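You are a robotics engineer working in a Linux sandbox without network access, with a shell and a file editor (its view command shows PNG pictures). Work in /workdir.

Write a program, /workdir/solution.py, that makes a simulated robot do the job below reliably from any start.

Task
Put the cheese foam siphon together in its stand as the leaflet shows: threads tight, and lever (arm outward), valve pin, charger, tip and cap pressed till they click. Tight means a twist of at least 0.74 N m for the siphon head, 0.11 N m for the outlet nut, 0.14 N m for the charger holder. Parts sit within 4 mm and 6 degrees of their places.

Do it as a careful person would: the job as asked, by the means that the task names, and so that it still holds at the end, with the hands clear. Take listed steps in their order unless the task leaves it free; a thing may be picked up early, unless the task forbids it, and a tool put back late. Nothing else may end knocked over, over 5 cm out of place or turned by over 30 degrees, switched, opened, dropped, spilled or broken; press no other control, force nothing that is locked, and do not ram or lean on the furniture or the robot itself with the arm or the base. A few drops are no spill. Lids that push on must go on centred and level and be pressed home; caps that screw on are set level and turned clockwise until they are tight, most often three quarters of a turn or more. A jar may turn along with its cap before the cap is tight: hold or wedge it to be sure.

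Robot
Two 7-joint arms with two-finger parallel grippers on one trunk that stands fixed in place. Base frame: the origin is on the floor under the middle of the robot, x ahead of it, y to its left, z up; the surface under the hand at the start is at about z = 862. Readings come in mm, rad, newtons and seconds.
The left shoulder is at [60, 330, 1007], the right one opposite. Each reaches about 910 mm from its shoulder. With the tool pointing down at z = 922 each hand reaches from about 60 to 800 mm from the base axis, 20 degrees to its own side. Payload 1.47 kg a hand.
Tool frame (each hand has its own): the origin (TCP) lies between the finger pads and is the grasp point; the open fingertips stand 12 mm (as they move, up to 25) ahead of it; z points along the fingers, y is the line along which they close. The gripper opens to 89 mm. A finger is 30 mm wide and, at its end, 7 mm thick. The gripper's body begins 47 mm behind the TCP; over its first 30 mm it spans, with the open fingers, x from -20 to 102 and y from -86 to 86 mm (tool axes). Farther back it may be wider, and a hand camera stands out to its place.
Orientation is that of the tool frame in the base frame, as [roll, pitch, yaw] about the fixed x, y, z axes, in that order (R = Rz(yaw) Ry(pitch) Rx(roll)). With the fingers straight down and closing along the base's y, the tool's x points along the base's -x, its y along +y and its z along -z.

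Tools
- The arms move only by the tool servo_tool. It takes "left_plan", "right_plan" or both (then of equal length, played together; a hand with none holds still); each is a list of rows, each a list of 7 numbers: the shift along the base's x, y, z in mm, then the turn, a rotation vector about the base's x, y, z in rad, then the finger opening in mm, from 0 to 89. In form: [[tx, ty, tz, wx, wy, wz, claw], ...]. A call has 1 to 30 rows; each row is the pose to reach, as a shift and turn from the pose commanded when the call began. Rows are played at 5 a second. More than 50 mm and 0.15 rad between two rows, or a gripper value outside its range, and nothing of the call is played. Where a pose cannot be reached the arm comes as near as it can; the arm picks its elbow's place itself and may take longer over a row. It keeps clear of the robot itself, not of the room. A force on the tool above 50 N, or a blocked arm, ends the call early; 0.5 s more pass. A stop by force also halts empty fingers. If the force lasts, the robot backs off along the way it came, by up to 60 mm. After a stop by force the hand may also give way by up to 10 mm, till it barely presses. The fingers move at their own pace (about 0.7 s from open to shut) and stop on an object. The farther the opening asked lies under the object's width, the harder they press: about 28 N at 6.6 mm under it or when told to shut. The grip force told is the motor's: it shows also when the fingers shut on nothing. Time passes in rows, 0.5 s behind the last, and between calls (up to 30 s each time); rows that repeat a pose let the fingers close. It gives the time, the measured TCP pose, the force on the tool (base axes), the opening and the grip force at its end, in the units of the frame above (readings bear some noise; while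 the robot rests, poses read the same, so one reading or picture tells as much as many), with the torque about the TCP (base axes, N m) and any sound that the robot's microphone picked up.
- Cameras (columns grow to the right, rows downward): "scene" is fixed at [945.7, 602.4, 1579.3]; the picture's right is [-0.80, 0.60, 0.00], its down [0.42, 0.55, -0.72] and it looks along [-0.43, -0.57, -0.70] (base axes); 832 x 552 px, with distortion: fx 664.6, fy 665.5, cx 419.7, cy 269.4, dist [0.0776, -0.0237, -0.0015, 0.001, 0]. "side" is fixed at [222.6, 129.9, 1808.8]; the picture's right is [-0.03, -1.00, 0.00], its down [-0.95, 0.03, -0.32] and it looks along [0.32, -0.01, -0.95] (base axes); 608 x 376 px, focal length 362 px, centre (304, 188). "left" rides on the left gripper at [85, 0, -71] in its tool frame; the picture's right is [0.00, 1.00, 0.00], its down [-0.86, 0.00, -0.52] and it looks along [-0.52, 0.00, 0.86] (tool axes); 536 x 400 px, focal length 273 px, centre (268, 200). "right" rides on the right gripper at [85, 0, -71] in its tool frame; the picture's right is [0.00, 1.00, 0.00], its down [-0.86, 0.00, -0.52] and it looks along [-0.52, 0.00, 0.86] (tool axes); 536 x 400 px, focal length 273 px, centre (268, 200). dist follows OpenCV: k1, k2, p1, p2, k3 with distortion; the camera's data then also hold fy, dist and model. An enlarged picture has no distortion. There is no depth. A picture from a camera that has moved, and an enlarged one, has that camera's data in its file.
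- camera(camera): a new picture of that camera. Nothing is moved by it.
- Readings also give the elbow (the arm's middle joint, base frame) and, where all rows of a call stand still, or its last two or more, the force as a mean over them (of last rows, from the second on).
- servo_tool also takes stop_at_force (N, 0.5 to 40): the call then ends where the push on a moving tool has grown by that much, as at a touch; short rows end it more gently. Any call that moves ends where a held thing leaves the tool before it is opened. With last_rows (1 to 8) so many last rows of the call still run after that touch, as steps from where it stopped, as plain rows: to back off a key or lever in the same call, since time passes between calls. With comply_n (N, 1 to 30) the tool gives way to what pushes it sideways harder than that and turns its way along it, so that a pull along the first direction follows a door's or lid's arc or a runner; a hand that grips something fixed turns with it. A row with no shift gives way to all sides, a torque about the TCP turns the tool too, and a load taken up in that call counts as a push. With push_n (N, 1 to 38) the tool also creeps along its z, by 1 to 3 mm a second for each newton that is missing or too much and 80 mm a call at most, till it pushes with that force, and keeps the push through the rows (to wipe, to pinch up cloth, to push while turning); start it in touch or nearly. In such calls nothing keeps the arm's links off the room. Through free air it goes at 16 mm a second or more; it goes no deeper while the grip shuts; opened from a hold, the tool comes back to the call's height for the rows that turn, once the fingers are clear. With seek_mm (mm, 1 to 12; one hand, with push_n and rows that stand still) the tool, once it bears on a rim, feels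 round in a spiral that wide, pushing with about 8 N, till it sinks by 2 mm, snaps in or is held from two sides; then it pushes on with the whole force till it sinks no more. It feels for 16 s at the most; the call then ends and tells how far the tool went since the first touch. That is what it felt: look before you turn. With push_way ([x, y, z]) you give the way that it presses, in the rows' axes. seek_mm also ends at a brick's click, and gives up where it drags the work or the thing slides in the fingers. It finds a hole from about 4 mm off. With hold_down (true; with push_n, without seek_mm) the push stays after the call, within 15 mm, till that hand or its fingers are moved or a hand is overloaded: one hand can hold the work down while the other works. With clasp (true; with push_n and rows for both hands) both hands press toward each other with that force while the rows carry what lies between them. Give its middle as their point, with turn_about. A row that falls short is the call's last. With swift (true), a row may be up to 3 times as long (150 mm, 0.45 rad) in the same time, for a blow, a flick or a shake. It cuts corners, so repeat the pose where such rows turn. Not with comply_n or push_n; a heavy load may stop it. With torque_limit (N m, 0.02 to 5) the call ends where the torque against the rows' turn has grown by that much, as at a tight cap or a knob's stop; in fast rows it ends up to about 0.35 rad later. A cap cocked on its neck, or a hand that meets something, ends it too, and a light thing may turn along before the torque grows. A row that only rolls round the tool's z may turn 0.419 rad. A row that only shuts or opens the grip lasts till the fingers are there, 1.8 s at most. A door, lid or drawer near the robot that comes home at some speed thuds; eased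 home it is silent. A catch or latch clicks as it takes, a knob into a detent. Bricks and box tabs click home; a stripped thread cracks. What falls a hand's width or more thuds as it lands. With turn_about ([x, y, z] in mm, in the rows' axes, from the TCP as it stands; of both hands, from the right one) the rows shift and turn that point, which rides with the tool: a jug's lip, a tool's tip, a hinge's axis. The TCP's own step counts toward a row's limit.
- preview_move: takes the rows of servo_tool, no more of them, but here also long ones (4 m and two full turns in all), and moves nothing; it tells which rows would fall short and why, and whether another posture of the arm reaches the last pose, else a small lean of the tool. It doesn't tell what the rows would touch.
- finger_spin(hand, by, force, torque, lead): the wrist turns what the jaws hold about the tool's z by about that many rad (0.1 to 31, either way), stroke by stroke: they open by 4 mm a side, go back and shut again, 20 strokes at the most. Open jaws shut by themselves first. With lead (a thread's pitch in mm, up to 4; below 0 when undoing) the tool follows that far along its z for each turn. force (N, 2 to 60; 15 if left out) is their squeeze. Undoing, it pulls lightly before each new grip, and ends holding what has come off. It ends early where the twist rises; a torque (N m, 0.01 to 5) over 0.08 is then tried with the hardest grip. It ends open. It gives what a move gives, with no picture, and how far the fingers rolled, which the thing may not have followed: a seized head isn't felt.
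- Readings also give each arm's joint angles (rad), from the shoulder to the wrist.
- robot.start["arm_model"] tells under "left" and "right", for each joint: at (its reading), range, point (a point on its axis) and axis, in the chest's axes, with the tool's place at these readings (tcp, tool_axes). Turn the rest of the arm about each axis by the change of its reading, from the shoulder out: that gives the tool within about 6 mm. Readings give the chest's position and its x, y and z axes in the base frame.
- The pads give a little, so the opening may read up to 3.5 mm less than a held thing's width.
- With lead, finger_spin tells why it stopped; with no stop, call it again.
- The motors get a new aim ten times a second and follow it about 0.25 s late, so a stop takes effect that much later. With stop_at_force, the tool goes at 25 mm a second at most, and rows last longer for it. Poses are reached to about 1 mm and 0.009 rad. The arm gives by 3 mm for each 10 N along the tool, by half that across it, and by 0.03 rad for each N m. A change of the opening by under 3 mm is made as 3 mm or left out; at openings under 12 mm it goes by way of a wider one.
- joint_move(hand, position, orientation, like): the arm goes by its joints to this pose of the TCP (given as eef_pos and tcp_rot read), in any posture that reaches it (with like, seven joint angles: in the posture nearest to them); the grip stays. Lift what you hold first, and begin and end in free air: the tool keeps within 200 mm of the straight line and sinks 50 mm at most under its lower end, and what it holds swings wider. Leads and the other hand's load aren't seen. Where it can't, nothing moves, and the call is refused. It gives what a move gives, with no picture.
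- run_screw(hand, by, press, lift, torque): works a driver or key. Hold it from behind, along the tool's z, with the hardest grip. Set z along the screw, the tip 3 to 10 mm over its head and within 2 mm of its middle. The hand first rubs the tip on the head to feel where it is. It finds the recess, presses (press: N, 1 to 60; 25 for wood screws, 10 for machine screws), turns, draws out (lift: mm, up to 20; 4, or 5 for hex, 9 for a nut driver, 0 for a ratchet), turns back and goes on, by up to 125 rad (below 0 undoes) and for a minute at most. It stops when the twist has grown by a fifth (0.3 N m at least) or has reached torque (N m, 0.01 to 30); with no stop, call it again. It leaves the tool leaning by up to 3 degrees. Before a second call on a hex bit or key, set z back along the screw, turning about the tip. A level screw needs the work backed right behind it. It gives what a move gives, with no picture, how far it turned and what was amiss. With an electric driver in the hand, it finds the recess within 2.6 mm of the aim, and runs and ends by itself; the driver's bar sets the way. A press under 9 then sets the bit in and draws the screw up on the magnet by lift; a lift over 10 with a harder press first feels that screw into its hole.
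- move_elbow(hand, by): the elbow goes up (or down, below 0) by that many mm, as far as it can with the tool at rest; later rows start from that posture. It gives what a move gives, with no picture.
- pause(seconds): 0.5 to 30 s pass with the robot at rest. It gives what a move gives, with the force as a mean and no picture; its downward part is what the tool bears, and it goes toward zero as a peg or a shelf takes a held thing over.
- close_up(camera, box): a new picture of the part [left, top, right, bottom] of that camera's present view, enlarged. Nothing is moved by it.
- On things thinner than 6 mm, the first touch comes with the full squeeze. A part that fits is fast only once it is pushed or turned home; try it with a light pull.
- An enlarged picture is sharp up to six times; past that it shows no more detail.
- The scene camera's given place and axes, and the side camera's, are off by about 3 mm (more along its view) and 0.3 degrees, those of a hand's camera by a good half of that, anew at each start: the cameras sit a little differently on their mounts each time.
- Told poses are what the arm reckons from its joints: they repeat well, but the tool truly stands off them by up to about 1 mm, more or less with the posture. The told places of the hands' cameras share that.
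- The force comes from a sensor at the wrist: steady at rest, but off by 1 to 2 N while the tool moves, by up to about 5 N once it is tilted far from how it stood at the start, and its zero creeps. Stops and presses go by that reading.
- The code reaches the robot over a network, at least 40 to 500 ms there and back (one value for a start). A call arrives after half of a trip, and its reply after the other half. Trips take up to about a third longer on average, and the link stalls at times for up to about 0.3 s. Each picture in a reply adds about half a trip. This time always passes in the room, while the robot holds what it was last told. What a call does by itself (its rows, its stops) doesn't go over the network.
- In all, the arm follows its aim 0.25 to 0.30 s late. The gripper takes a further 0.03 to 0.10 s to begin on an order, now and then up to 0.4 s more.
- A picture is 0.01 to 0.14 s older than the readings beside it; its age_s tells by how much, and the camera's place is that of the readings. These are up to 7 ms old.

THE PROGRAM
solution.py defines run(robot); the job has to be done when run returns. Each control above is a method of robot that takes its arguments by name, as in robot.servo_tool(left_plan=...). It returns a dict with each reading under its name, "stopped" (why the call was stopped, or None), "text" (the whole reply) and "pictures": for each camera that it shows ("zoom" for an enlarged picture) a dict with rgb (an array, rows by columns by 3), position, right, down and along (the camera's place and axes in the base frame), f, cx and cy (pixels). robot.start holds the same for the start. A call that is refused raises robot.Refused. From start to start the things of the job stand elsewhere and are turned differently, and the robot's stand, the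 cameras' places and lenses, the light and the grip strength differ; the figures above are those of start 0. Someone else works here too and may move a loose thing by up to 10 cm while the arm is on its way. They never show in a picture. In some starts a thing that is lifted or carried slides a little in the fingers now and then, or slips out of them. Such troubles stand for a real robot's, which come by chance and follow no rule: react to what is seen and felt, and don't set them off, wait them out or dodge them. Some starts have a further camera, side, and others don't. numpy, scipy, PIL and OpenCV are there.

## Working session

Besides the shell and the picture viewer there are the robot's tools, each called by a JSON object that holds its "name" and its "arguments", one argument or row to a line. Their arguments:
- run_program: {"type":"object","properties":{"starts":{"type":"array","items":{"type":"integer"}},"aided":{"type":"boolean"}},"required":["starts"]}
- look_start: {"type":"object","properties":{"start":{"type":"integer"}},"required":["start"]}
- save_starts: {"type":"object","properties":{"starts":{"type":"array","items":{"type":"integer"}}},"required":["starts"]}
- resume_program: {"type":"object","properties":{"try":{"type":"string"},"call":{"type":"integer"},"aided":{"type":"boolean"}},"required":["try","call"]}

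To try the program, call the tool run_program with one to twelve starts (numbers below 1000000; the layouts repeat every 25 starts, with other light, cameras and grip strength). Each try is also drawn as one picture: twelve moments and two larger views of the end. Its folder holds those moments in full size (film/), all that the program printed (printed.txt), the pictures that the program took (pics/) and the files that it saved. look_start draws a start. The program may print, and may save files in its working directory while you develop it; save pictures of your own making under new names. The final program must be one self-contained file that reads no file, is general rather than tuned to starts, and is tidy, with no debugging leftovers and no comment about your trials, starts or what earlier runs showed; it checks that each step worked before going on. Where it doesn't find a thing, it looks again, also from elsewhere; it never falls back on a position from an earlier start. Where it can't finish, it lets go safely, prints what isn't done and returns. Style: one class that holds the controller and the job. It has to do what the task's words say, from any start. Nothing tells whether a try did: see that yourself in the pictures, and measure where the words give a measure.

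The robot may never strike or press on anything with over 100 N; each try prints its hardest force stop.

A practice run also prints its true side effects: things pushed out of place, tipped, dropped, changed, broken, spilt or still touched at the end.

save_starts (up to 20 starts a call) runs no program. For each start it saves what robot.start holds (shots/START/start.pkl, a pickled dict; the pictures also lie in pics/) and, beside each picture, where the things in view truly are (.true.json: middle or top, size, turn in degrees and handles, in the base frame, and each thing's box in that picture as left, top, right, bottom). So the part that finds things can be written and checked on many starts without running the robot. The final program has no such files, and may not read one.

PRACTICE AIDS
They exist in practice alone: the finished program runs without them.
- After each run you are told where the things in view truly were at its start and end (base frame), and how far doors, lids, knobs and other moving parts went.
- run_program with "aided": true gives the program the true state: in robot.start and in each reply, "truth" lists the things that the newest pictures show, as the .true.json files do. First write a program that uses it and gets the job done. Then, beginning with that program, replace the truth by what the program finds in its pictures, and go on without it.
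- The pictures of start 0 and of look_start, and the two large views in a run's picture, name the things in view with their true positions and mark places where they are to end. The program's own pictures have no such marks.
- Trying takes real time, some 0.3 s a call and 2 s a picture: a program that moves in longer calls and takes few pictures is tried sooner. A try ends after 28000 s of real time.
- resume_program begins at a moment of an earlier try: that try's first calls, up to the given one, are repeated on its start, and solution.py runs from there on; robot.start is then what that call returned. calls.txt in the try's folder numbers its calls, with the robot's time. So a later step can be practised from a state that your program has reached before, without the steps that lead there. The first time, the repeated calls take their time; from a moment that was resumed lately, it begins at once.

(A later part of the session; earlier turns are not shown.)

```bash
cd /workdir && cat src/3_see.py src/9_run.py dev/hook.py dev/e3.py dev/mk dev/mont.py
```

```text
    # ------------------------------------------------------------------ pictures

    @staticmethod
    def camera_pose(picture):
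        pose = shift(picture["position"])
        pose[:3, :3] = np.c_[picture["right"], picture["down"], picture["along"]]
        return pose

    def develop(self, camera, picture):
        """Make a view of a picture: its logarithmic colours, its true pose and where the hands stood."""
        rgb, pose = picture["rgb"], self.camera_pose(picture)
        focal, centre = picture["f"], np.array([picture["cx"], picture["cy"]]) - 0.5
        if "dist" in picture:
            ideal = np.array([[focal, 0, centre[0]], [0, focal, centre[1]], [0, 0, 1]])
            real = ideal.copy()
            real[1, 1] = picture.get("fy", focal)
            rgb = cv2.undistort(rgb, real, np.array(picture["dist"], float), None, ideal)
        if camera in HANDS:
            pose = shift(self.tool(camera)[:3, :3] @ self.mount_error[camera]) @ pose
        return {"camera": camera, "rgb": rgb, "pose": pose, "focal": focal, "centre": centre,
                "hands": {h: (self.tool(h), self.opening(h), self.joints(h)) for h in HANDS}}

    def shoot(self, camera, point=None, radius=None):
        """A new view from the camera: its whole picture, or enlarged round a point."""
        if point is None:
            return self.develop(camera, self.command("camera", camera=camera)["pictures"][camera])
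        lens = self.lenses[camera]
        pose = self.tool(camera) @ self.mount[camera] if camera in HANDS else self.camera_pose(lens)
        local = carry(inverse(pose), point)
        whole = np.array(lens["rgb"].shape[1::-1])
        half = whole * np.clip(lens["f"] * radius * size(local) / local[2] ** 2 / whole[1], 1 / 12, 0.49)
        middle = np.clip(lens["f"] * local[:2] / local[2] + (lens["cx"], lens["cy"]), half, whole - half)
        box = [int(round(v)) for v in np.r_[middle - half, middle + half]]
        return self.develop(camera, self.command("close_up", camera=camera, box=box)["pictures"]["zoom"])

    @staticmethod
    def project(view, points):
        local = (points - place(view["pose"])) @ view["pose"][:3, :3]
        return view["focal"] * local[..., :2] / np.maximum(local[..., 2:], 1) + view["centre"]

    @staticmethod
    def sample(image, pixels, border=cv2.BORDER_CONSTANT):
        return cv2.remap(image, pixels.astype(np.float32), None, cv2.INTER_LINEAR, borderMode=border)

    def in_sight(self, view, points, slack=0.0):
        """Whether the points lie inside the picture and are not hidden by a hand or an arm."""
        pixels, eye = self.project(view, points), place(view["pose"])
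        seen = ((pixels > 2) & (pixels < np.array(view["rgb"].shape[1::-1]) - 3)).all(-1)
        for hand, (tool, opening, joints) in view["hands"].items():
            boxes = hand_boxes(opening)[:4 if hand == view["camera"] else None] + [[-slack], [slack]]
            for mirror in ((1, 1, 1), (1, -1, 1)):
                seen &= ~boxes_cut(carry(inverse(tool), points) * mirror, carry(inverse(tool), eye) * mirror, boxes)
            if hand != view["camera"]:
                if ("arm", hand) not in view:
                    view["arm", hand] = np.c_[self.arm_balls(hand, joints)[1:]]
                seen &= ~self.balls_cut(points, eye, view["arm", hand])
        return seen

    @staticmethod
    def balls_cut(points, eye, balls):
        """Whether the line from each point to the eye passes through one of the balls."""
        middles = balls[:, :3] - eye
        along = unit(points - eye) @ middles.T
        return ((dot(middles, middles) - along ** 2 < balls[:, 3] ** 2) & (along > 0)
                & (along < size(points - eye)[:, None])).any(1)

    def aim(self, hand, point, azimuth, elevation, distance, roll, rise):
        """Tool poses whose camera sees the point from that side, by rise above the picture's middle."""
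        eyes = point + np.asarray(distance)[..., None] * heading(azimuth, elevation)
        return (shift(eyes) @ turn(Z, azimuth + np.pi / 2) @ turn(X, -np.pi / 2 - elevation) @ turn(Z, roll)
                @ turn(X, -rise) @ inverse(self.mount[hand]))

    def find_mat(self, views):
        """Lay the mat's rectangle over what is green in the views; its x points away from the robot."""
        step, count = 4.0, 300
        x, y = np.meshgrid(np.arange(count) * step, (np.arange(count) - count / 2) * step)
        points = np.stack([x, y, np.full_like(x, MAT_Z)], -1)
        votes = np.zeros(x.shape, np.float32)
        for view in views:
            shade = np.log(cv2.GaussianBlur(view["rgb"], (0, 0), 1.5).astype(np.float32) + 12)
            green = shade @ np.float32([-0.5, 1, -0.5])
            green = self.sample(((green > 0.05) & (green < 0.3)).astype(np.float32), self.project(view, points))
            votes += (green - 0.35) * self.in_sight(view, points.reshape(-1, 3)).reshape(x.shape)
        best = []
        for degrees in range(-90, 90):
            spin = cv2.getRotationMatrix2D((count / 2, count / 2), degrees, 1)
            cover = cv2.blur(cv2.warpAffine(votes, spin, (count, count)), tuple(int(v) | 1 for v in 2 * MAT_HALF / step))
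            _, score, _, spot = cv2.minMaxLoc(cover)
            best.append((score, degrees, *(cv2.invertAffineTransform(spin) @ (*spot, 1))))
        score, degrees, column, row = max(best)
        self.mat = shift(column * step, (row - count / 2) * step, MAT_Z) @ turn(Z, np.radians(degrees))
        return score > 0.3

    def overlook(self, hand, point, height=380):
        """Hold the hand's camera high over the point; tells whether it got there."""
        azimuth, elevation, roll, rise = grid(circle(12), (1.55, 1.35, 1.15, 0.95), circle(12), (0.05, 0.2))
        return self.reach(hand, self.aim(hand, point, azimuth, elevation, height, roll, rise),
                          5 * (1.55 - elevation) + 2 * rise, room=20) is not None

    @staticmethod
    def pieces(name):
        return [(profile, shift(foot) @ turn(Y, lean)) for profile, foot, lean in COMPOUNDS.get(name, [(name, (0, 0, 0), 0)])]


def run(robot):
    SiphonAssembler(robot).run()

import time, pickle, traceback, sys
np.set_printoptions(precision=2,suppress=True,linewidth=170)
def truth_pose(n,t):
    c=np.array(t['centre'],float); a=np.radians(t['yaw']); H=t['size'][2]
    if n=='leaflet': return shift(c[0],c[1],850)@turn(Z,a+np.pi/2)@shift(-96,0,2)@turn(Y,LEAFLET_LEAN)
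    if t['tilt']<30 and n!='lever': return shift(c-H/2*Z)@turn(Z,a)
    if n=='lever': return shift(c)@turn(Z,a-np.radians(22.5)+np.pi)@turn(X,-np.pi/2)@shift(-12.7,0,5)
    a+={'nut':-np.pi/2,'pin':-np.pi/2,'charger':np.pi}.get(n,0)
    return shift(c)@turn(Z,a)@turn(Y,np.pi/2)@shift(0,0,-H/2)
class Dev(SiphonAssembler):
    verbose=False
    def __init__(s,robot):
        s.truth={}; s.n=0; s.calls=0; s.tag=''; s.t0=time.time(); s.tcall=0
        super().__init__(robot); s.note(robot.start)
    def note(s,r):
        for t in r.get('truth') or []: s.truth[t['name'].split()[-1]]=t
    def tr(s,*names):
        for n in names:
            t=s.truth.get(n)
            if t: print('      truth',n,t['centre'],'yaw',t['yaw'],'tilt',t['tilt'],t['foot_top_z'])
    def command(s,control,**k):
        t=time.time(); s.calls+=1
        try: r=super().command(control,**k)
        except s.robot.Refused as e:
            print('#%d REFUSED'%s.calls,control,k.get('hand'),np.array(k.get('position',0)),e); raise
        s.note(r); s.tcall+=time.time()-t
        if control in('camera','close_up'): return r
        h=k.get('hand') or ('left' if 'left_plan' in k else 'right')
        extra=[l[:230] for l in r['text'].split('\n') if not l.startswith(('clock','chest','left_','right_','left joints allow','right joints allow'))]
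        f=sys._getframe(1); who=[]
        while f and len(who)<3:
            if f.f_code.co_name not in('nudge','slide','travel','reach','command','wrapper'): who.append(f.f_code.co_name)
            f=f.f_back
        o={a:(round(b,2) if isinstance(b,float) else b) for a,b in k.items() if not a.endswith('plan') and a not in('like','position','orientation','hand','push_way','turn_about')}
        if control=='joint_move':
            d=abs(s.joints(h)-k['like']).max()
            print('#%d t%.0f %s %s jm'%(s.calls,r['clock'],'<'.join(who[:2]),h[0]),np.array(k['position']).round(),'q',s.joints(h).round(1),'DEV %.2f'%d if d>0.25 else '',*extra)
        else:
            print('#%d t%.0f %s %s'%(s.calls,r['clock'],'<'.join(who[:2]),h[0]),np.array(k[h+'_plan'][-1]) if control=='servo_tool' else control,o or '','->',r[h+'_eef_pos'],'F',r[h+'_contact_force'],'M',r[h+'_ft_torque'],'w',r[h+'_gripper_width'],'g',r[h+'_grasp_force'],'(%.0fs)'%(time.time()-t),*[e.replace('the force on the tool changed by as much as was asked; the commanded pose now lies on the row\'s line, as far along as the tool got','touch') for e in extra])
        return r
    def develop(s,camera,picture):
        v=super().develop(camera,picture); s.n+=1; v['id']=s.n
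        d=dict(v,truth=dict(s.truth),poses=dict(s.poses),held=dict(s.held),mat=s.mat,built=list(s.built),mount_error=dict(s.mount_error),mat_colour=dict(s.mat_colour))
        d['rgb']=cv2.imencode('.png',v['rgb'])[1]
        pickle.dump(d,open('v%03d_%s_%s.pkl'%(s.n,camera,s.tag),'wb'))
        return v
def finish(s):
    print('real %.0f s, in calls %.0f s, pictures %d'%(time.time()-s.t0,s.tcall,s.n)); print(' '*2400)
def run(robot):
    s=Dev(robot); s.tag='start'
    views=[s.develop(c,p) for c,p in robot.start['pictures'].items()]
    print(s.find_mat([v for v in views if v['camera']!='side']),place(s.mat),np.degrees(bearing(axis(s.mat,0))))
    s.poses={n:truth_pose(n,t) for n,t in s.truth.items()}
    s.poses.setdefault('leaflet',s.mat@shift(210,0,-10)@turn(Y,LEAFLET_LEAN))
    for h,y in (('left',165),('right',-165)):
        print(h,s.overlook(h,carry(s.mat,np.array([0,y,0.]))))
    s.tag='survey'
    for h in HANDS: s.shoot(h)
    for y in (-165,165): s.shoot('scene',carry(s.mat,np.array([0,y,0.])),200)
    s.tag='fingers'
    for h in HANDS:
        s.nudge(h,claw=30,rest=1); s.shoot(h,carry(s.tool(h),15*Z),26); s.nudge(h,claw=89)
    s.poses.update({n:truth_pose(n,t) for n,t in s.truth.items()})
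    for h in HANDS:
        s.park(OTHER[h])
        for n in PARTS:
            if n not in s.truth: print('unseen',n); continue
            c=np.array(s.truth[n]['centre'],float)
            if (c[1]>0)!=(h=='left'): continue
            r=max(s.truth[n]['size'])/2+14; s.tag=n; first=None
            for k in range(2):
                az,el,roll,rise=grid(circle(12),(1.4,1.2,1.0,.8),circle(8),(0.1,0.3))
                cost=abs(el-1.2)*2.
                if k: cost=cost+20*np.maximum(0.55-np.arccos(np.clip(heading(az,el)@first,-1,1)),0)
                i=s.reach(h,s.aim(h,c,az,el,150+1.3*r,roll,rise),cost,room=15)
                if i is None: print('no view',n); break
                first=heading(az[i],el[i]); s.shoot(h,c,r)
    finish(s)
#!/bin/bash
# mk [experiment]: build solution.py (with dev hooks if an experiment is named)
cd /workdir; cat src/*.py > dev/sol.py
if [ -n "$1" ]; then cat dev/sol.py dev/hook.py dev/$1.py > solution.py; else cp dev/sol.py solution.py; fi
cat dev/sol.py dev/hook.py > dev/soldev.py
python3 -m py_compile solution.py && date
import sys,glob,pickle,cv2,numpy as np,os
# mont.py out cols width files...
out,cols,W=sys.argv[1],int(sys.argv[2]),int(sys.argv[3])
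ims=[]
for f in sys.argv[4:]:
    im=pickle.load(open(f,'rb'))['rgb'] if f.endswith('pkl') else cv2.imread(f)[:,:,::-1]
    im=(im if im.ndim==3 else cv2.imdecode(im,1))[:,:,::-1]
    im=(255*(im/255.)**0.6).astype(np.uint8)
    H=W*400//536; k=min(W/im.shape[1],H/im.shape[0])
    im=cv2.resize(im,None,fx=k,fy=k,interpolation=cv2.INTER_AREA if k<1 else cv2.INTER_CUBIC)[:H,:W]
    t=np.zeros((H,W,3),np.uint8); t[:im.shape[0],:im.shape[1]]=im
    cv2.putText(t,os.path.basename(f)[:-4],(4,16),0,0.5,(0,255,255),1); ims.append(t)
while len(ims)%cols: ims.append(np.zeros_like(ims[0]))
cv2.imwrite(out,np.vstack([np.hstack(ims[i:i+cols]) for i in range(0,len(ims),cols)]),[cv2.IMWRITE_JPEG_QUALITY,88] if out.endswith('jpg') else [])
```

View /workdir/start0/pics/000_scene.png

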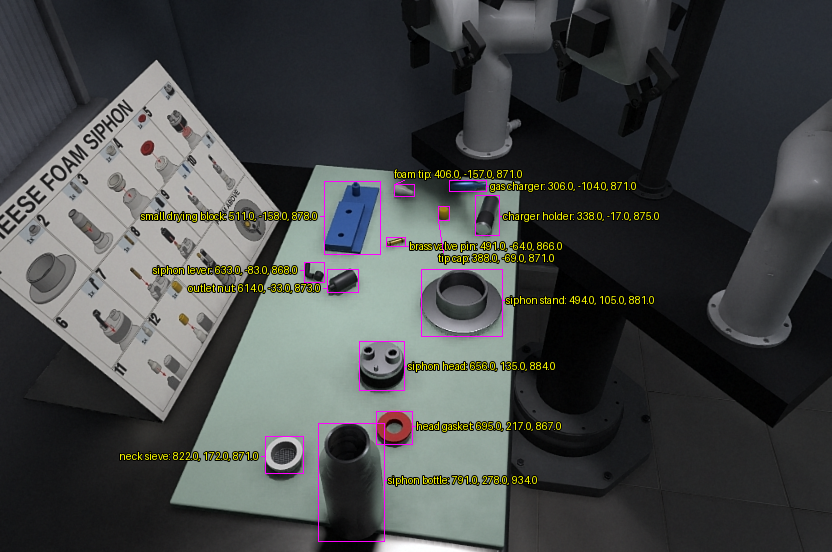

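{"name": "run_program", "arguments": {
  "starts": [0,2,6,7,13,14,17,19],
  "aided": true
}}

```text
start 0: the program ran to its end; ended at 71 s after 63 calls; force stops 0; side effects: none; picture: runs/007_start0/film.png
truly, at the start (base frame, mm): siphon stand middle [494.0, 105.0, 881.0], turned 10.0 degrees; siphon bottle middle [791.0, 278.0, 934.0], turned -74.0 degrees; neck sieve middle [822.0, 172.0, 871.0], turned -28.0 degrees; head gasket middle [695.0, 217.0, 867.0], turned 59.0 degrees; siphon head middle [656.0, 135.0, 884.0], turned 135.0 degrees; siphon lever middle [633.0, -83.0, 868.0], turned 147.0 degrees; brass valve pin middle [491.0, -64.0, 866.0], turned 75.0 degrees; outlet nut middle [614.0, -33.0, 873.0], turned 93.0 degrees; gas charger middle [306.0, -104.0, 871.0], turned 146.0 degrees; charger holder middle [338.0, -17.0, 875.0], turned 37.0 degrees; foam tip middle [406.0, -157.0, 871.0], turned 119.0 degrees; tip cap middle [388.0, -69.0, 871.0], turned 2.0 degrees; small drying block middle [511.0, -158.0, 878.0], turned -135.0 degrees
truly, at the end (base frame, mm): siphon stand middle [494.0, 105.0, 881.0], turned 10.0 degrees; siphon bottle middle [791.0, 278.0, 934.0], turned -74.0 degrees; neck sieve middle [822.0, 172.0, 871.0], turned -28.0 degrees; head gasket middle [695.0, 217.0, 867.0], turned 59.0 degrees; siphon head middle [656.0, 135.0, 884.0], turned 135.0 degrees; siphon lever middle [633.0, -83.0, 868.0], turned 147.0 degrees; brass valve pin middle [491.0, -64.0, 866.0], turned 75.0 degrees; outlet nut middle [614.0, -33.0, 873.0], turned 93.0 degrees; gas charger middle [306.0, -104.0, 871.0], turned 146.0 degrees; charger holder middle [338.0, -17.0, 875.0], turned 37.0 degrees; foam tip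 middle [406.0, -157.0, 871.0], turned 119.0 degrees; tip cap middle [388.0, -69.0, 871.0], turned 2.0 degrees; small drying block middle [511.0, -158.0, 878.0], turned -135.0 degrees; leaflet middle [819.0, -184.0, 983.0], turned -139.0 degrees
 jm [437. -96. 945.] q [ 0.3  0.3  0.   1.8  0.4  1.5 -1.8] 
real 64 s, in calls 56 s, pictures 34

start 2: the program ran to its end; ended at 77 s after 62 calls; force stops 0; side effects: none; picture: runs/007_start2/film.png
truly, at the start (base frame, mm): siphon stand middle [563.0, -36.0, 881.0], turned -139.0 degrees; siphon bottle middle [813.0, 0.0, 934.0], turned 5.0 degrees; neck sieve middle [658.0, 164.0, 871.0], turned 106.0 degrees; head gasket middle [474.0, 44.0, 867.0], turned -44.0 degrees; siphon head middle [691.0, 42.0, 884.0], turned -104.0 degrees; siphon lever middle [405.0, -116.0, 868.0], turned 109.0 degrees; brass valve pin middle [531.0, 73.0, 866.0], turned 1.0 degrees; outlet nut middle [737.0, -51.0, 873.0], turned 78.0 degrees; gas charger middle [546.0, -257.0, 871.0], turned -74.0 degrees; charger holder middle [676.0, -107.0, 875.0], turned -160.0 degrees; foam tip middle [438.0, -4.0, 871.0], turned 102.0 degrees; tip cap middle [355.0, -43.0, 871.0], turned -77.0 degrees; small drying block middle [489.0, -241.0, 878.0], turned -129.0 degrees
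truly, at the end (base frame, mm): siphon stand middle [563.0, -36.0, 881.0], turned -139.0 degrees; siphon bottle middle [813.0, 0.0, 934.0], turned 5.0 degrees; neck sieve middle [658.0, 164.0, 871.0], turned 106.0 degrees; head gasket middle [474.0, 44.0, 867.0], turned -44.0 degrees; siphon head middle [691.0, 42.0, 884.0], turned -104.0 degrees; siphon lever middle [405.0, -116.0, 868.0], turned 109.0 degrees; brass valve pin middle [531.0, 73.0, 866.0], turned 1.0 degrees; outlet nut middle [737.0, -51.0, 873.0], turned 78.0 degrees; gas charger middle [546.0, -257.0, 871.0], turned -74.0 degrees; charger holder middle [676.0, -107.0, 875.0], turned -160.0 degrees; foam tip middle [438.0, -4.0, 871.0], turned 102.0 degrees; tip cap middle [355.0, -43.0, 871.0], turned -77.0 degrees; small drying block middle [489.0, -241.0, 878.0], turned -129.0 degrees
 jm [341. -87. 973.] q [ 0.8 -0.5 -0.   2.6 -0.2  0.9 -1. ] 
real 67 s, in calls 59 s, pictures 34

start 6: the program ran to its end; ended at 61 s after 62 calls; force stops 0; side effects: none; picture: runs/007_start6/film.png
truly, at the start (base frame, mm): siphon stand middle [445.0, 1.0, 881.0], turned -31.0 degrees; siphon bottle middle [732.0, -44.0, 934.0], turned -9.0 degrees; neck sieve middle [669.0, -139.0, 871.0], turned -133.0 degrees; head gasket middle [525.0, -85.0, 867.0], turned 46.0 degrees; siphon head middle [667.0, 37.0, 884.0], turned -17.0 degrees; siphon lever middle [624.0, -107.0, 868.0], turned -151.0 degrees; brass valve pin middle [557.0, -52.0, 866.0], turned 143.0 degrees; outlet nut middle [625.0, -223.0, 873.0], turned -78.0 degrees; gas charger middle [642.0, -342.0, 859.0], turned -42.0 degrees; charger holder middle [430.0, -204.0, 875.0], turned 112.0 degrees; foam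 tip middle [350.0, -203.0, 871.0], turned 137.0 degrees; tip cap middle [605.0, -25.0, 871.0], turned -54.0 degrees; small drying block middle [476.0, -264.0, 878.0], turned -135.0 degrees
truly, at the end (base frame, mm): siphon stand middle [445.0, 1.0, 881.0], turned -31.0 degrees; siphon bottle middle [732.0, -44.0, 934.0], turned -9.0 degrees; neck sieve middle [669.0, -139.0, 871.0], turned -133.0 degrees; head gasket middle [525.0, -85.0, 867.0], turned 46.0 degrees; siphon head middle [667.0, 37.0, 884.0], turned -17.0 degrees; siphon lever middle [624.0, -107.0, 868.0], turned -151.0 degrees; brass valve pin middle [557.0, -52.0, 866.0], turned 143.0 degrees; outlet nut middle [625.0, -223.0, 873.0], turned -78.0 degrees; gas charger middle [642.0, -342.0, 859.0], turned -42.0 degrees; charger holder middle [430.0, -204.0, 875.0], turned 112.0 degrees; foam tip middle [350.0, -203.0, 871.0], turned 137.0 degrees; tip cap middle [605.0, -25.0, 871.0], turned -54.0 degrees; small drying block middle [476.0, -264.0, 878.0], turned -135.0 degrees; leaflet middle [811.0, -308.0, 983.0], turned -131.0 degrees
 jm [526.  16. 939.] q [ 0.8  0.4  0.   1.7 -0.6  1.1  1.4] 
real 58 s, in calls 50 s, pictures 34

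start 7: the program ran to its end; ended at 62 s after 63 calls; force stops 0; side effects: none; picture: runs/007_start7/film.png
truly, at the start (base frame, mm): siphon stand middle [344.0, -46.0, 881.0], turned 137.0 degrees; siphon bottle middle [697.0, 201.0, 934.0], turned -129.0 degrees; neck sieve middle [698.0, 48.0, 871.0], turned -137.0 degrees; head gasket middle [787.0, 121.0, 867.0], turned -149.0 degrees; siphon head middle [632.0, 253.0, 884.0], turned 126.0 degrees; siphon lever middle [436.0, -55.0, 868.0], turned 120.0 degrees; brass valve pin middle [525.0, -20.0, 866.0], turned -101.0 degrees; outlet nut middle [619.0, -149.0, 873.0], turned 108.0 degrees; gas charger middle [614.0, 65.0, 871.0], turned -111.0 degrees; charger holder middle [685.0, -83.0, 875.0], turned 25.0 degrees; foam tip middle [517.0, 128.0, 871.0], turned -15.0 degrees; tip cap middle [586.0, 209.0, 871.0], turned -133.0 degrees; small drying block middle [511.0, -158.0, 878.0], turned -135.0 degrees; leaflet middle [737.0, -256.0, 983.0], turned -131.0 degrees
truly, at the end (base frame, mm): siphon stand middle [344.0, -46.0, 881.0], turned 137.0 degrees; siphon bottle middle [697.0, 201.0, 934.0], turned -129.0 degrees; neck sieve middle [698.0, 48.0, 871.0], turned -137.0 degrees; head gasket middle [787.0, 121.0, 867.0], turned -149.0 degrees; siphon head middle [632.0, 253.0, 884.0], turned 126.0 degrees; siphon lever middle [436.0, -55.0, 868.0], turned 120.0 degrees; brass valve pin middle [525.0, -20.0, 866.0], turned -101.0 degrees; outlet nut middle [619.0, -149.0, 873.0], turned 108.0 degrees; gas charger middle [614.0, 65.0, 871.0], turned -111.0 degrees; charger holder middle [685.0, -83.0, 875.0], turned 25.0 degrees; foam tip middle [517.0, 128.0,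 871.0], turned -15.0 degrees; tip cap middle [586.0, 209.0, 871.0], turned -133.0 degrees; small drying block middle [511.0, -158.0, 878.0], turned -135.0 degrees; leaflet middle [737.0, -256.0, 983.0], turned -131.0 degrees
 jm [651. -71. 996.] q [ 0.4  0.4  0.   1.5 -0.2  1.  -0.3] 
real 62 s, in calls 54 s, pictures 34

start 13: the program ran to its end; ended at 77 s after 63 calls; force stops 0; side effects: none; picture: runs/007_start13/film.png
truly, at the start (base frame, mm): siphon stand middle [460.0, 19.0, 881.0], turned 90.0 degrees; siphon bottle middle [578.0, 112.0, 934.0], turned 158.0 degrees; neck sieve middle [446.0, 337.0, 871.0], turned -119.0 degrees; head gasket middle [446.0, 230.0, 867.0], turned 14.0 degrees; siphon head middle [595.0, 271.0, 884.0], turned 124.0 degrees; siphon lever middle [357.0, -101.0, 868.0], turned -173.0 degrees; brass valve pin middle [451.0, -212.0, 866.0], turned 129.0 degrees; outlet nut middle [492.0, -170.0, 873.0], turned 95.0 degrees; gas charger middle [320.0, -60.0, 871.0], turned 37.0 degrees; charger holder middle [587.0, -286.0, 875.0], turned 149.0 degrees; foam tip middle [348.0, 93.0, 871.0], turned 83.0 degrees; tip cap middle [656.0, -92.0, 871.0], turned -63.0 degrees; small drying block middle [573.0, -150.0, 878.0], turned -90.0 degrees
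truly, at the end (base frame, mm): siphon stand middle [460.0, 19.0, 881.0], turned 90.0 degrees; siphon bottle middle [578.0, 112.0, 934.0], turned 158.0 degrees; neck sieve middle [446.0, 337.0, 871.0], turned -119.0 degrees; head gasket middle [446.0, 230.0, 867.0], turned 14.0 degrees; siphon head middle [595.0, 271.0, 884.0], turned 124.0 degrees; siphon lever middle [357.0, -101.0, 868.0], turned -173.0 degrees; brass valve pin middle [451.0, -212.0, 866.0], turned 129.0 degrees; outlet nut middle [492.0, -170.0, 873.0], turned 95.0 degrees; gas charger middle [320.0, -60.0, 871.0], turned 37.0 degrees; charger holder middle [587.0, -286.0, 875.0], turned 149.0 degrees; foam tip middle [348.0, 93.0, 871.0], turned 83.0 degrees; tip cap middle [656.0, -92.0, 871.0], turned -63.0 degrees; small drying block middle [573.0, -150.0, 878.0], turned -90.0 degrees; leaflet middle [815.0, 86.0, 983.0], turned -84.0 degrees
 [ 628. -107.  958.] q [ 0.4  0.3 -0.   1.8  0.1  0.8  0.6] 
real 65 s, in calls 57 s, pictures 34

start 14: the program ran to its end; ended at 68 s after 62 calls; force stops 0; side effects: none; picture: runs/007_start14/film.png
truly, at the start (base frame, mm): siphon stand middle [575.0, 4.0, 881.0], turned 158.0 degrees; siphon bottle middle [708.0, 97.0, 934.0], turned 14.0 degrees; neck sieve middle [475.0, 110.0, 871.0], turned 63.0 degrees; head gasket middle [685.0, 216.0, 867.0], turned 152.0 degrees; siphon head middle [789.0, 159.0, 884.0], turned 62.0 degrees; siphon lever middle [455.0, -190.0, 870.0], turned 143.0 degrees; brass valve pin middle [540.0, 201.0, 866.0], turned 4.0 degrees; outlet nut middle [378.0, -38.0, 873.0], turned -112.0 degrees; gas charger middle [467.0, -103.0, 871.0], turned 166.0 degrees; charger holder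 middle [484.0, -300.0, 875.0], turned 36.0 degrees; foam tip middle [385.0, 60.0, 871.0], turned 162.0 degrees; tip cap middle [610.0, -113.0, 871.0], turned -54.0 degrees; small drying block middle [484.0, -208.0, 878.0], turned -134.0 degrees
truly, at the end (base frame, mm): siphon stand middle [575.0, 4.0, 881.0], turned 158.0 degrees; siphon bottle middle [708.0, 97.0, 934.0], turned 14.0 degrees; neck sieve middle [475.0, 110.0, 871.0], turned 63.0 degrees; head gasket middle [685.0, 216.0, 867.0], turned 152.0 degrees; siphon head middle [789.0, 159.0, 884.0], turned 62.0 degrees; siphon lever middle [455.0, -190.0, 870.0], turned 143.0 degrees; brass valve pin middle [540.0, 201.0, 866.0], turned 4.0 degrees; outlet nut middle [378.0, -38.0, 873.0], turned -112.0 degrees; gas charger middle [467.0, -103.0, 871.0], turned 166.0 degrees; charger holder middle [484.0, -300.0, 875.0], turned 36.0 degrees; foam tip middle [385.0, 60.0, 871.0], turned 162.0 degrees; tip cap middle [610.0, -113.0, 871.0], turned -54.0 degrees; small drying block middle [484.0, -208.0, 878.0], turned -134.0 degrees; leaflet middle [796.0, -232.0, 983.0], turned -128.0 degrees
 [ 578. -113.  957.] q [ 0.4  0.1  0.   2.  -0.3  0.8 -0.2] 
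real 63 s, in calls 55 s, pictures 34

start 17: the program ran to its end; ended at 64 s after 64 calls; force stops 0; side effects: none; picture: runs/007_start17/film.png
truly, at the start (base frame, mm): siphon stand middle [671.0, 95.0, 881.0], turned -130.0 degrees; siphon bottle middle [833.0, 158.0, 934.0], turned 92.0 degrees; neck sieve middle [460.0, 56.0, 871.0], turned 106.0 degrees; head gasket middle [655.0, 297.0, 867.0], turned 99.0 degrees; siphon head middle [770.0, 264.0, 884.0], turned -43.0 degrees; siphon lever middle [816.0, 58.0, 868.0], turned -50.0 degrees; brass valve pin middle [314.0, -59.0, 866.0], turned -18.0 degrees; outlet nut middle [595.0, 220.0, 873.0], turned -60.0 degrees; gas charger middle [501.0, -223.0, 876.0], turned -21.0 degrees; charger holder middle [427.0, -80.0, 875.0], turned -34.0 degrees; foam tip middle [569.0, 58.0, 871.0], turned 55.0 degrees; tip cap middle [634.0, -8.0, 871.0], turned -83.0 degrees; small drying block middle [554.0, -161.0, 878.0], turned -127.0 degrees
truly, at the end (base frame, mm): siphon stand middle [739.0, 122.0, 881.0], turned -132.0 degrees; siphon bottle middle [833.0, 158.0, 934.0], turned 92.0 degrees; neck sieve middle [460.0, 56.0, 871.0], turned 106.0 degrees; head gasket middle [655.0, 297.0, 867.0], turned 99.0 degrees; siphon head middle [770.0, 264.0, 884.0], turned -43.0 degrees; siphon lever middle [816.0, 58.0, 868.0], turned -50.0 degrees; brass valve pin middle [314.0, -59.0, 866.0], turned -18.0 degrees; outlet nut middle [595.0, 220.0, 873.0], turned -60.0 degrees; gas charger middle [501.0, -223.0, 876.0], turned -21.0 degrees; charger holder middle [427.0, -80.0, 875.0], turned -34.0 degrees; foam tip middle [569.0, 58.0, 871.0], turned 55.0 degrees; tip cap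 middle [634.0, -8.0, 871.0], turned -83.0 degrees; small drying block middle [554.0, -161.0, 878.0], turned -127.0 degrees; leaflet middle [799.0, -242.0, 983.0], turned -145.0 degrees
dule> r jm [603. -23. 957.] q [0.5 0.3 0.  1.8 0.1 0.8 0.8] 
real 61 s, in calls 54 s, pictures 34

start 19: the program ran to its end; ended at 81 s after 62 calls; force stops 0; side effects: none; picture: runs/007_start19/film.png
truly, at the start (base frame, mm): siphon stand middle [513.0, -29.0, 881.0], turned -137.0 degrees; siphon bottle middle [615.0, -105.0, 934.0], turned -2.0 degrees; neck sieve middle [602.0, 93.0, 871.0], turned 43.0 degrees; head gasket middle [523.0, 146.0, 867.0], turned -81.0 degrees; siphon head middle [671.0, 46.0, 884.0], turned 9.0 degrees; siphon lever middle [370.0, -230.0, 870.0], turned 45.0 degrees; brass valve pin middle [350.0, -143.0, 866.0], turned 93.0 degrees; outlet nut middle [414.0, 87.0, 873.0], turned -37.0 degrees; gas charger middle [559.0, -188.0, 871.0], turned 17.0 degrees; charger holder middle [285.0, -142.0, 875.0], turned -44.0 degrees; foam tip middle [433.0, -83.0, 871.0], turned -25.0 degrees; tip cap middle [374.0, -12.0, 871.0], turned 37.0 degrees; small drying block middle [427.0, -202.0, 878.0], turned -132.0 degrees
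truly, at the end (base frame, mm): siphon stand middle [513.0, -29.0, 881.0], turned -137.0 degrees; siphon bottle middle [615.0, -105.0, 934.0], turned -2.0 degrees; neck sieve middle [602.0, 93.0, 871.0], turned 43.0 degrees; head gasket middle [523.0, 146.0, 867.0], turned -81.0 degrees; siphon head middle [671.0, 46.0, 884.0], turned 9.0 degrees; siphon lever middle [370.0, -230.0, 870.0], turned 45.0 degrees; brass valve pin middle [350.0, -143.0, 866.0], turned 93.0 degrees; outlet nut middle [414.0, 87.0, 873.0], turned -37.0 degrees; gas charger middle [559.0, -188.0, 871.0], turned 17.0 degrees; charger holder middle [285.0, -142.0, 875.0], turned -44.0 degrees; foam tip middle [433.0, -83.0, 871.0], turned -25.0 degrees; tip cap middle [374.0, -12.0, 871.0], turned 37.0 degrees; small drying block middle [427.0, -202.0, 878.0], turned -132.0 degrees
 jm [362.  -6. 962.] q [ 0.9 -0.1 -0.   2.2 -0.1  1.1  1.4] 
real 69 s, in calls 61 s, pictures 34
```

```bash
cd /workdir && ls runs/007_start0 && python3 dev/mont.py tmp/m.jpg 4 480 $(ls runs/007_start0/v0*.pkl | sed -n '11,34p' | awk 'NR%2==1')
```

```text
calls.txt
film
film.png
pics
printed.txt
solution.py
v001_scene_start.pkl
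v002_right_start.pkl
v003_left_start.pkl
v004_side_start.pkl
v005_left_survey.pkl
v006_right_survey.pkl
v007_scene_survey.pkl
v008_scene_survey.pkl
v009_left_fingers.pkl
v010_right_fingers.pkl
v011_left_stand.pkl
v012_left_stand.pkl
v013_left_bottle.pkl
v014_left_bottle.pkl
v015_left_sieve.pkl
v016_left_sieve.pkl
v017_left_gasket.pkl
v018_left_gasket.pkl
v019_left_head.pkl
v020_left_head.pkl
v021_right_lever.pkl
v022_right_lever.pkl
v023_right_pin.pkl
v024_right_pin.pkl
v025_right_nut.pkl
v026_right_nut.pkl
v027_right_charger.pkl
v028_right_charger.pkl
v029_right_holder.pkl
v030_right_holder.pkl
v031_right_tip.pkl
v032_right_tip.pkl
v033_right_cap.pkl
v034_right_cap.pkl
```

View /workdir/tmp/m.jpg

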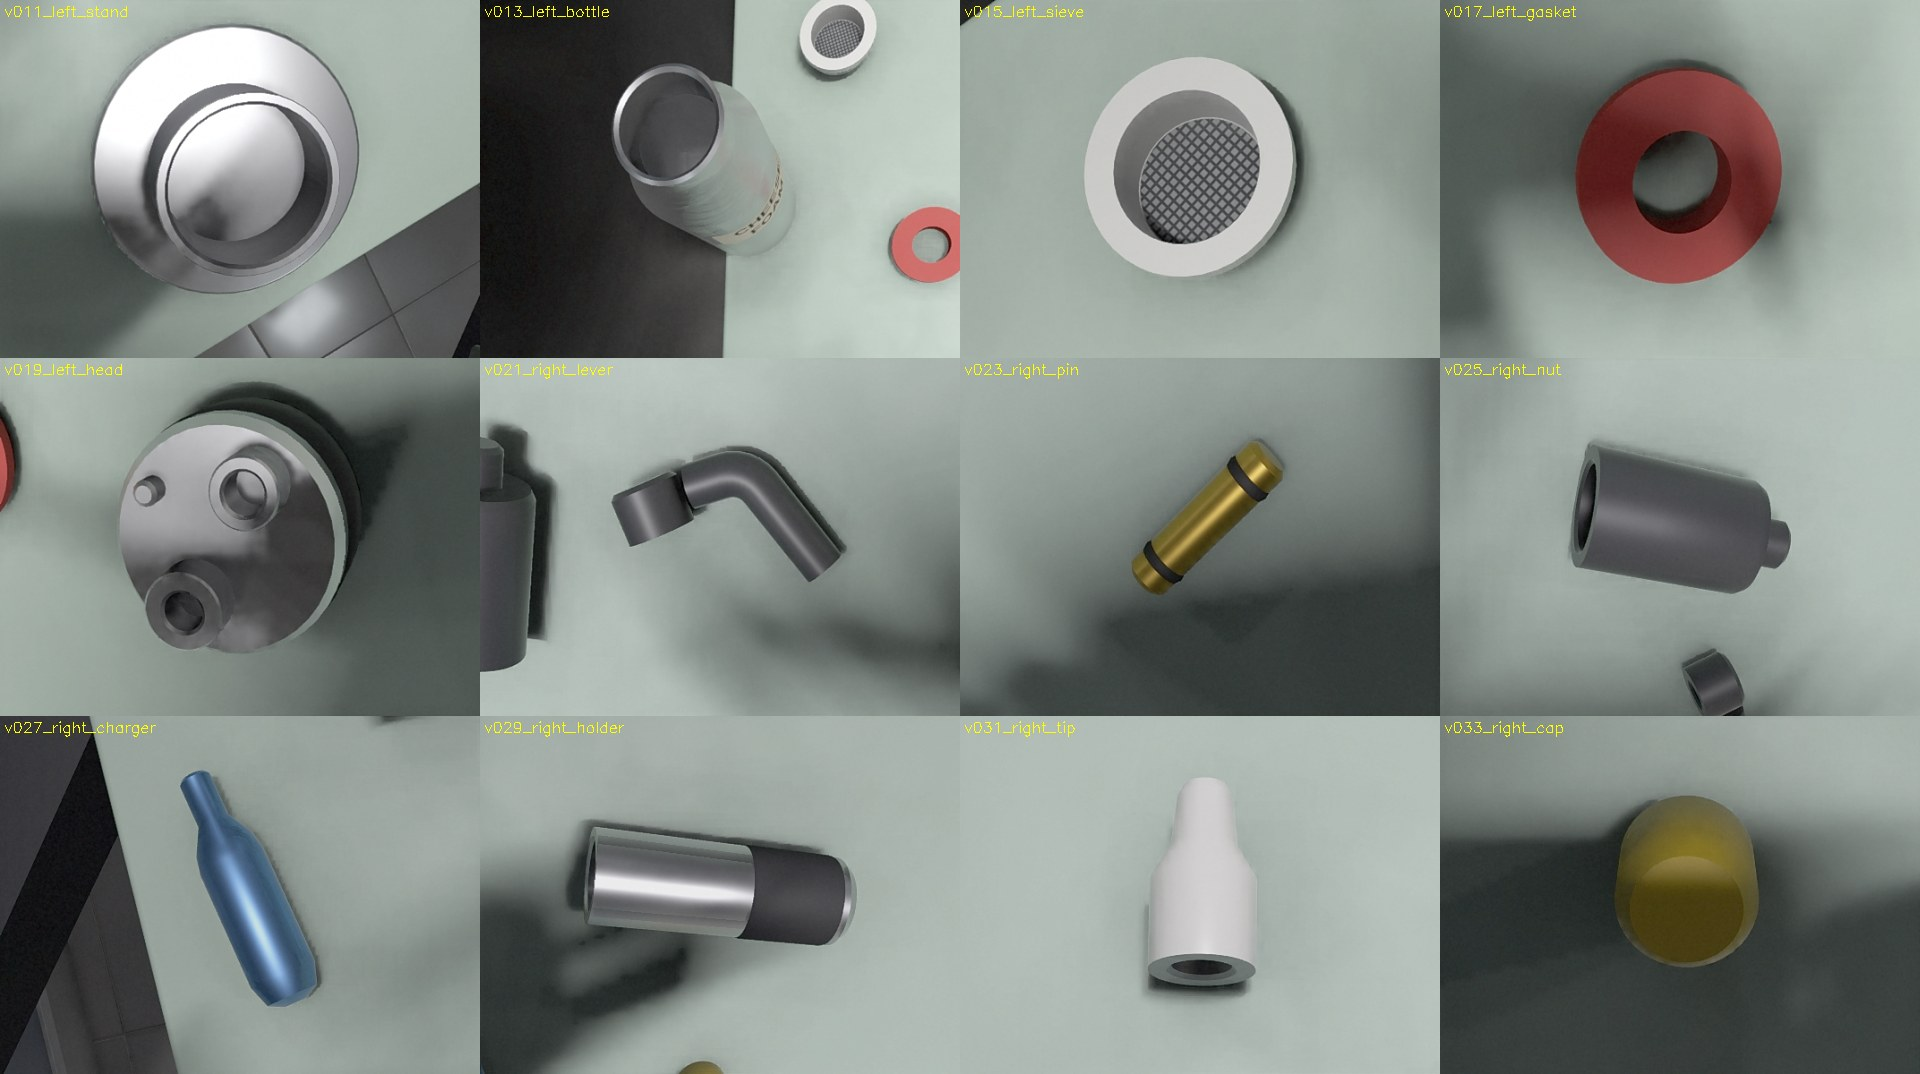

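```bash
cd /workdir && python3 dev/mont.py tmp/m.jpg 3 536 runs/007_start0/v005* runs/007_start0/v006* runs/007_start2/v005* runs/007_start2/v009* runs/007_start6/v010* runs/007_start7/v009*
```

```text
(no output)
```

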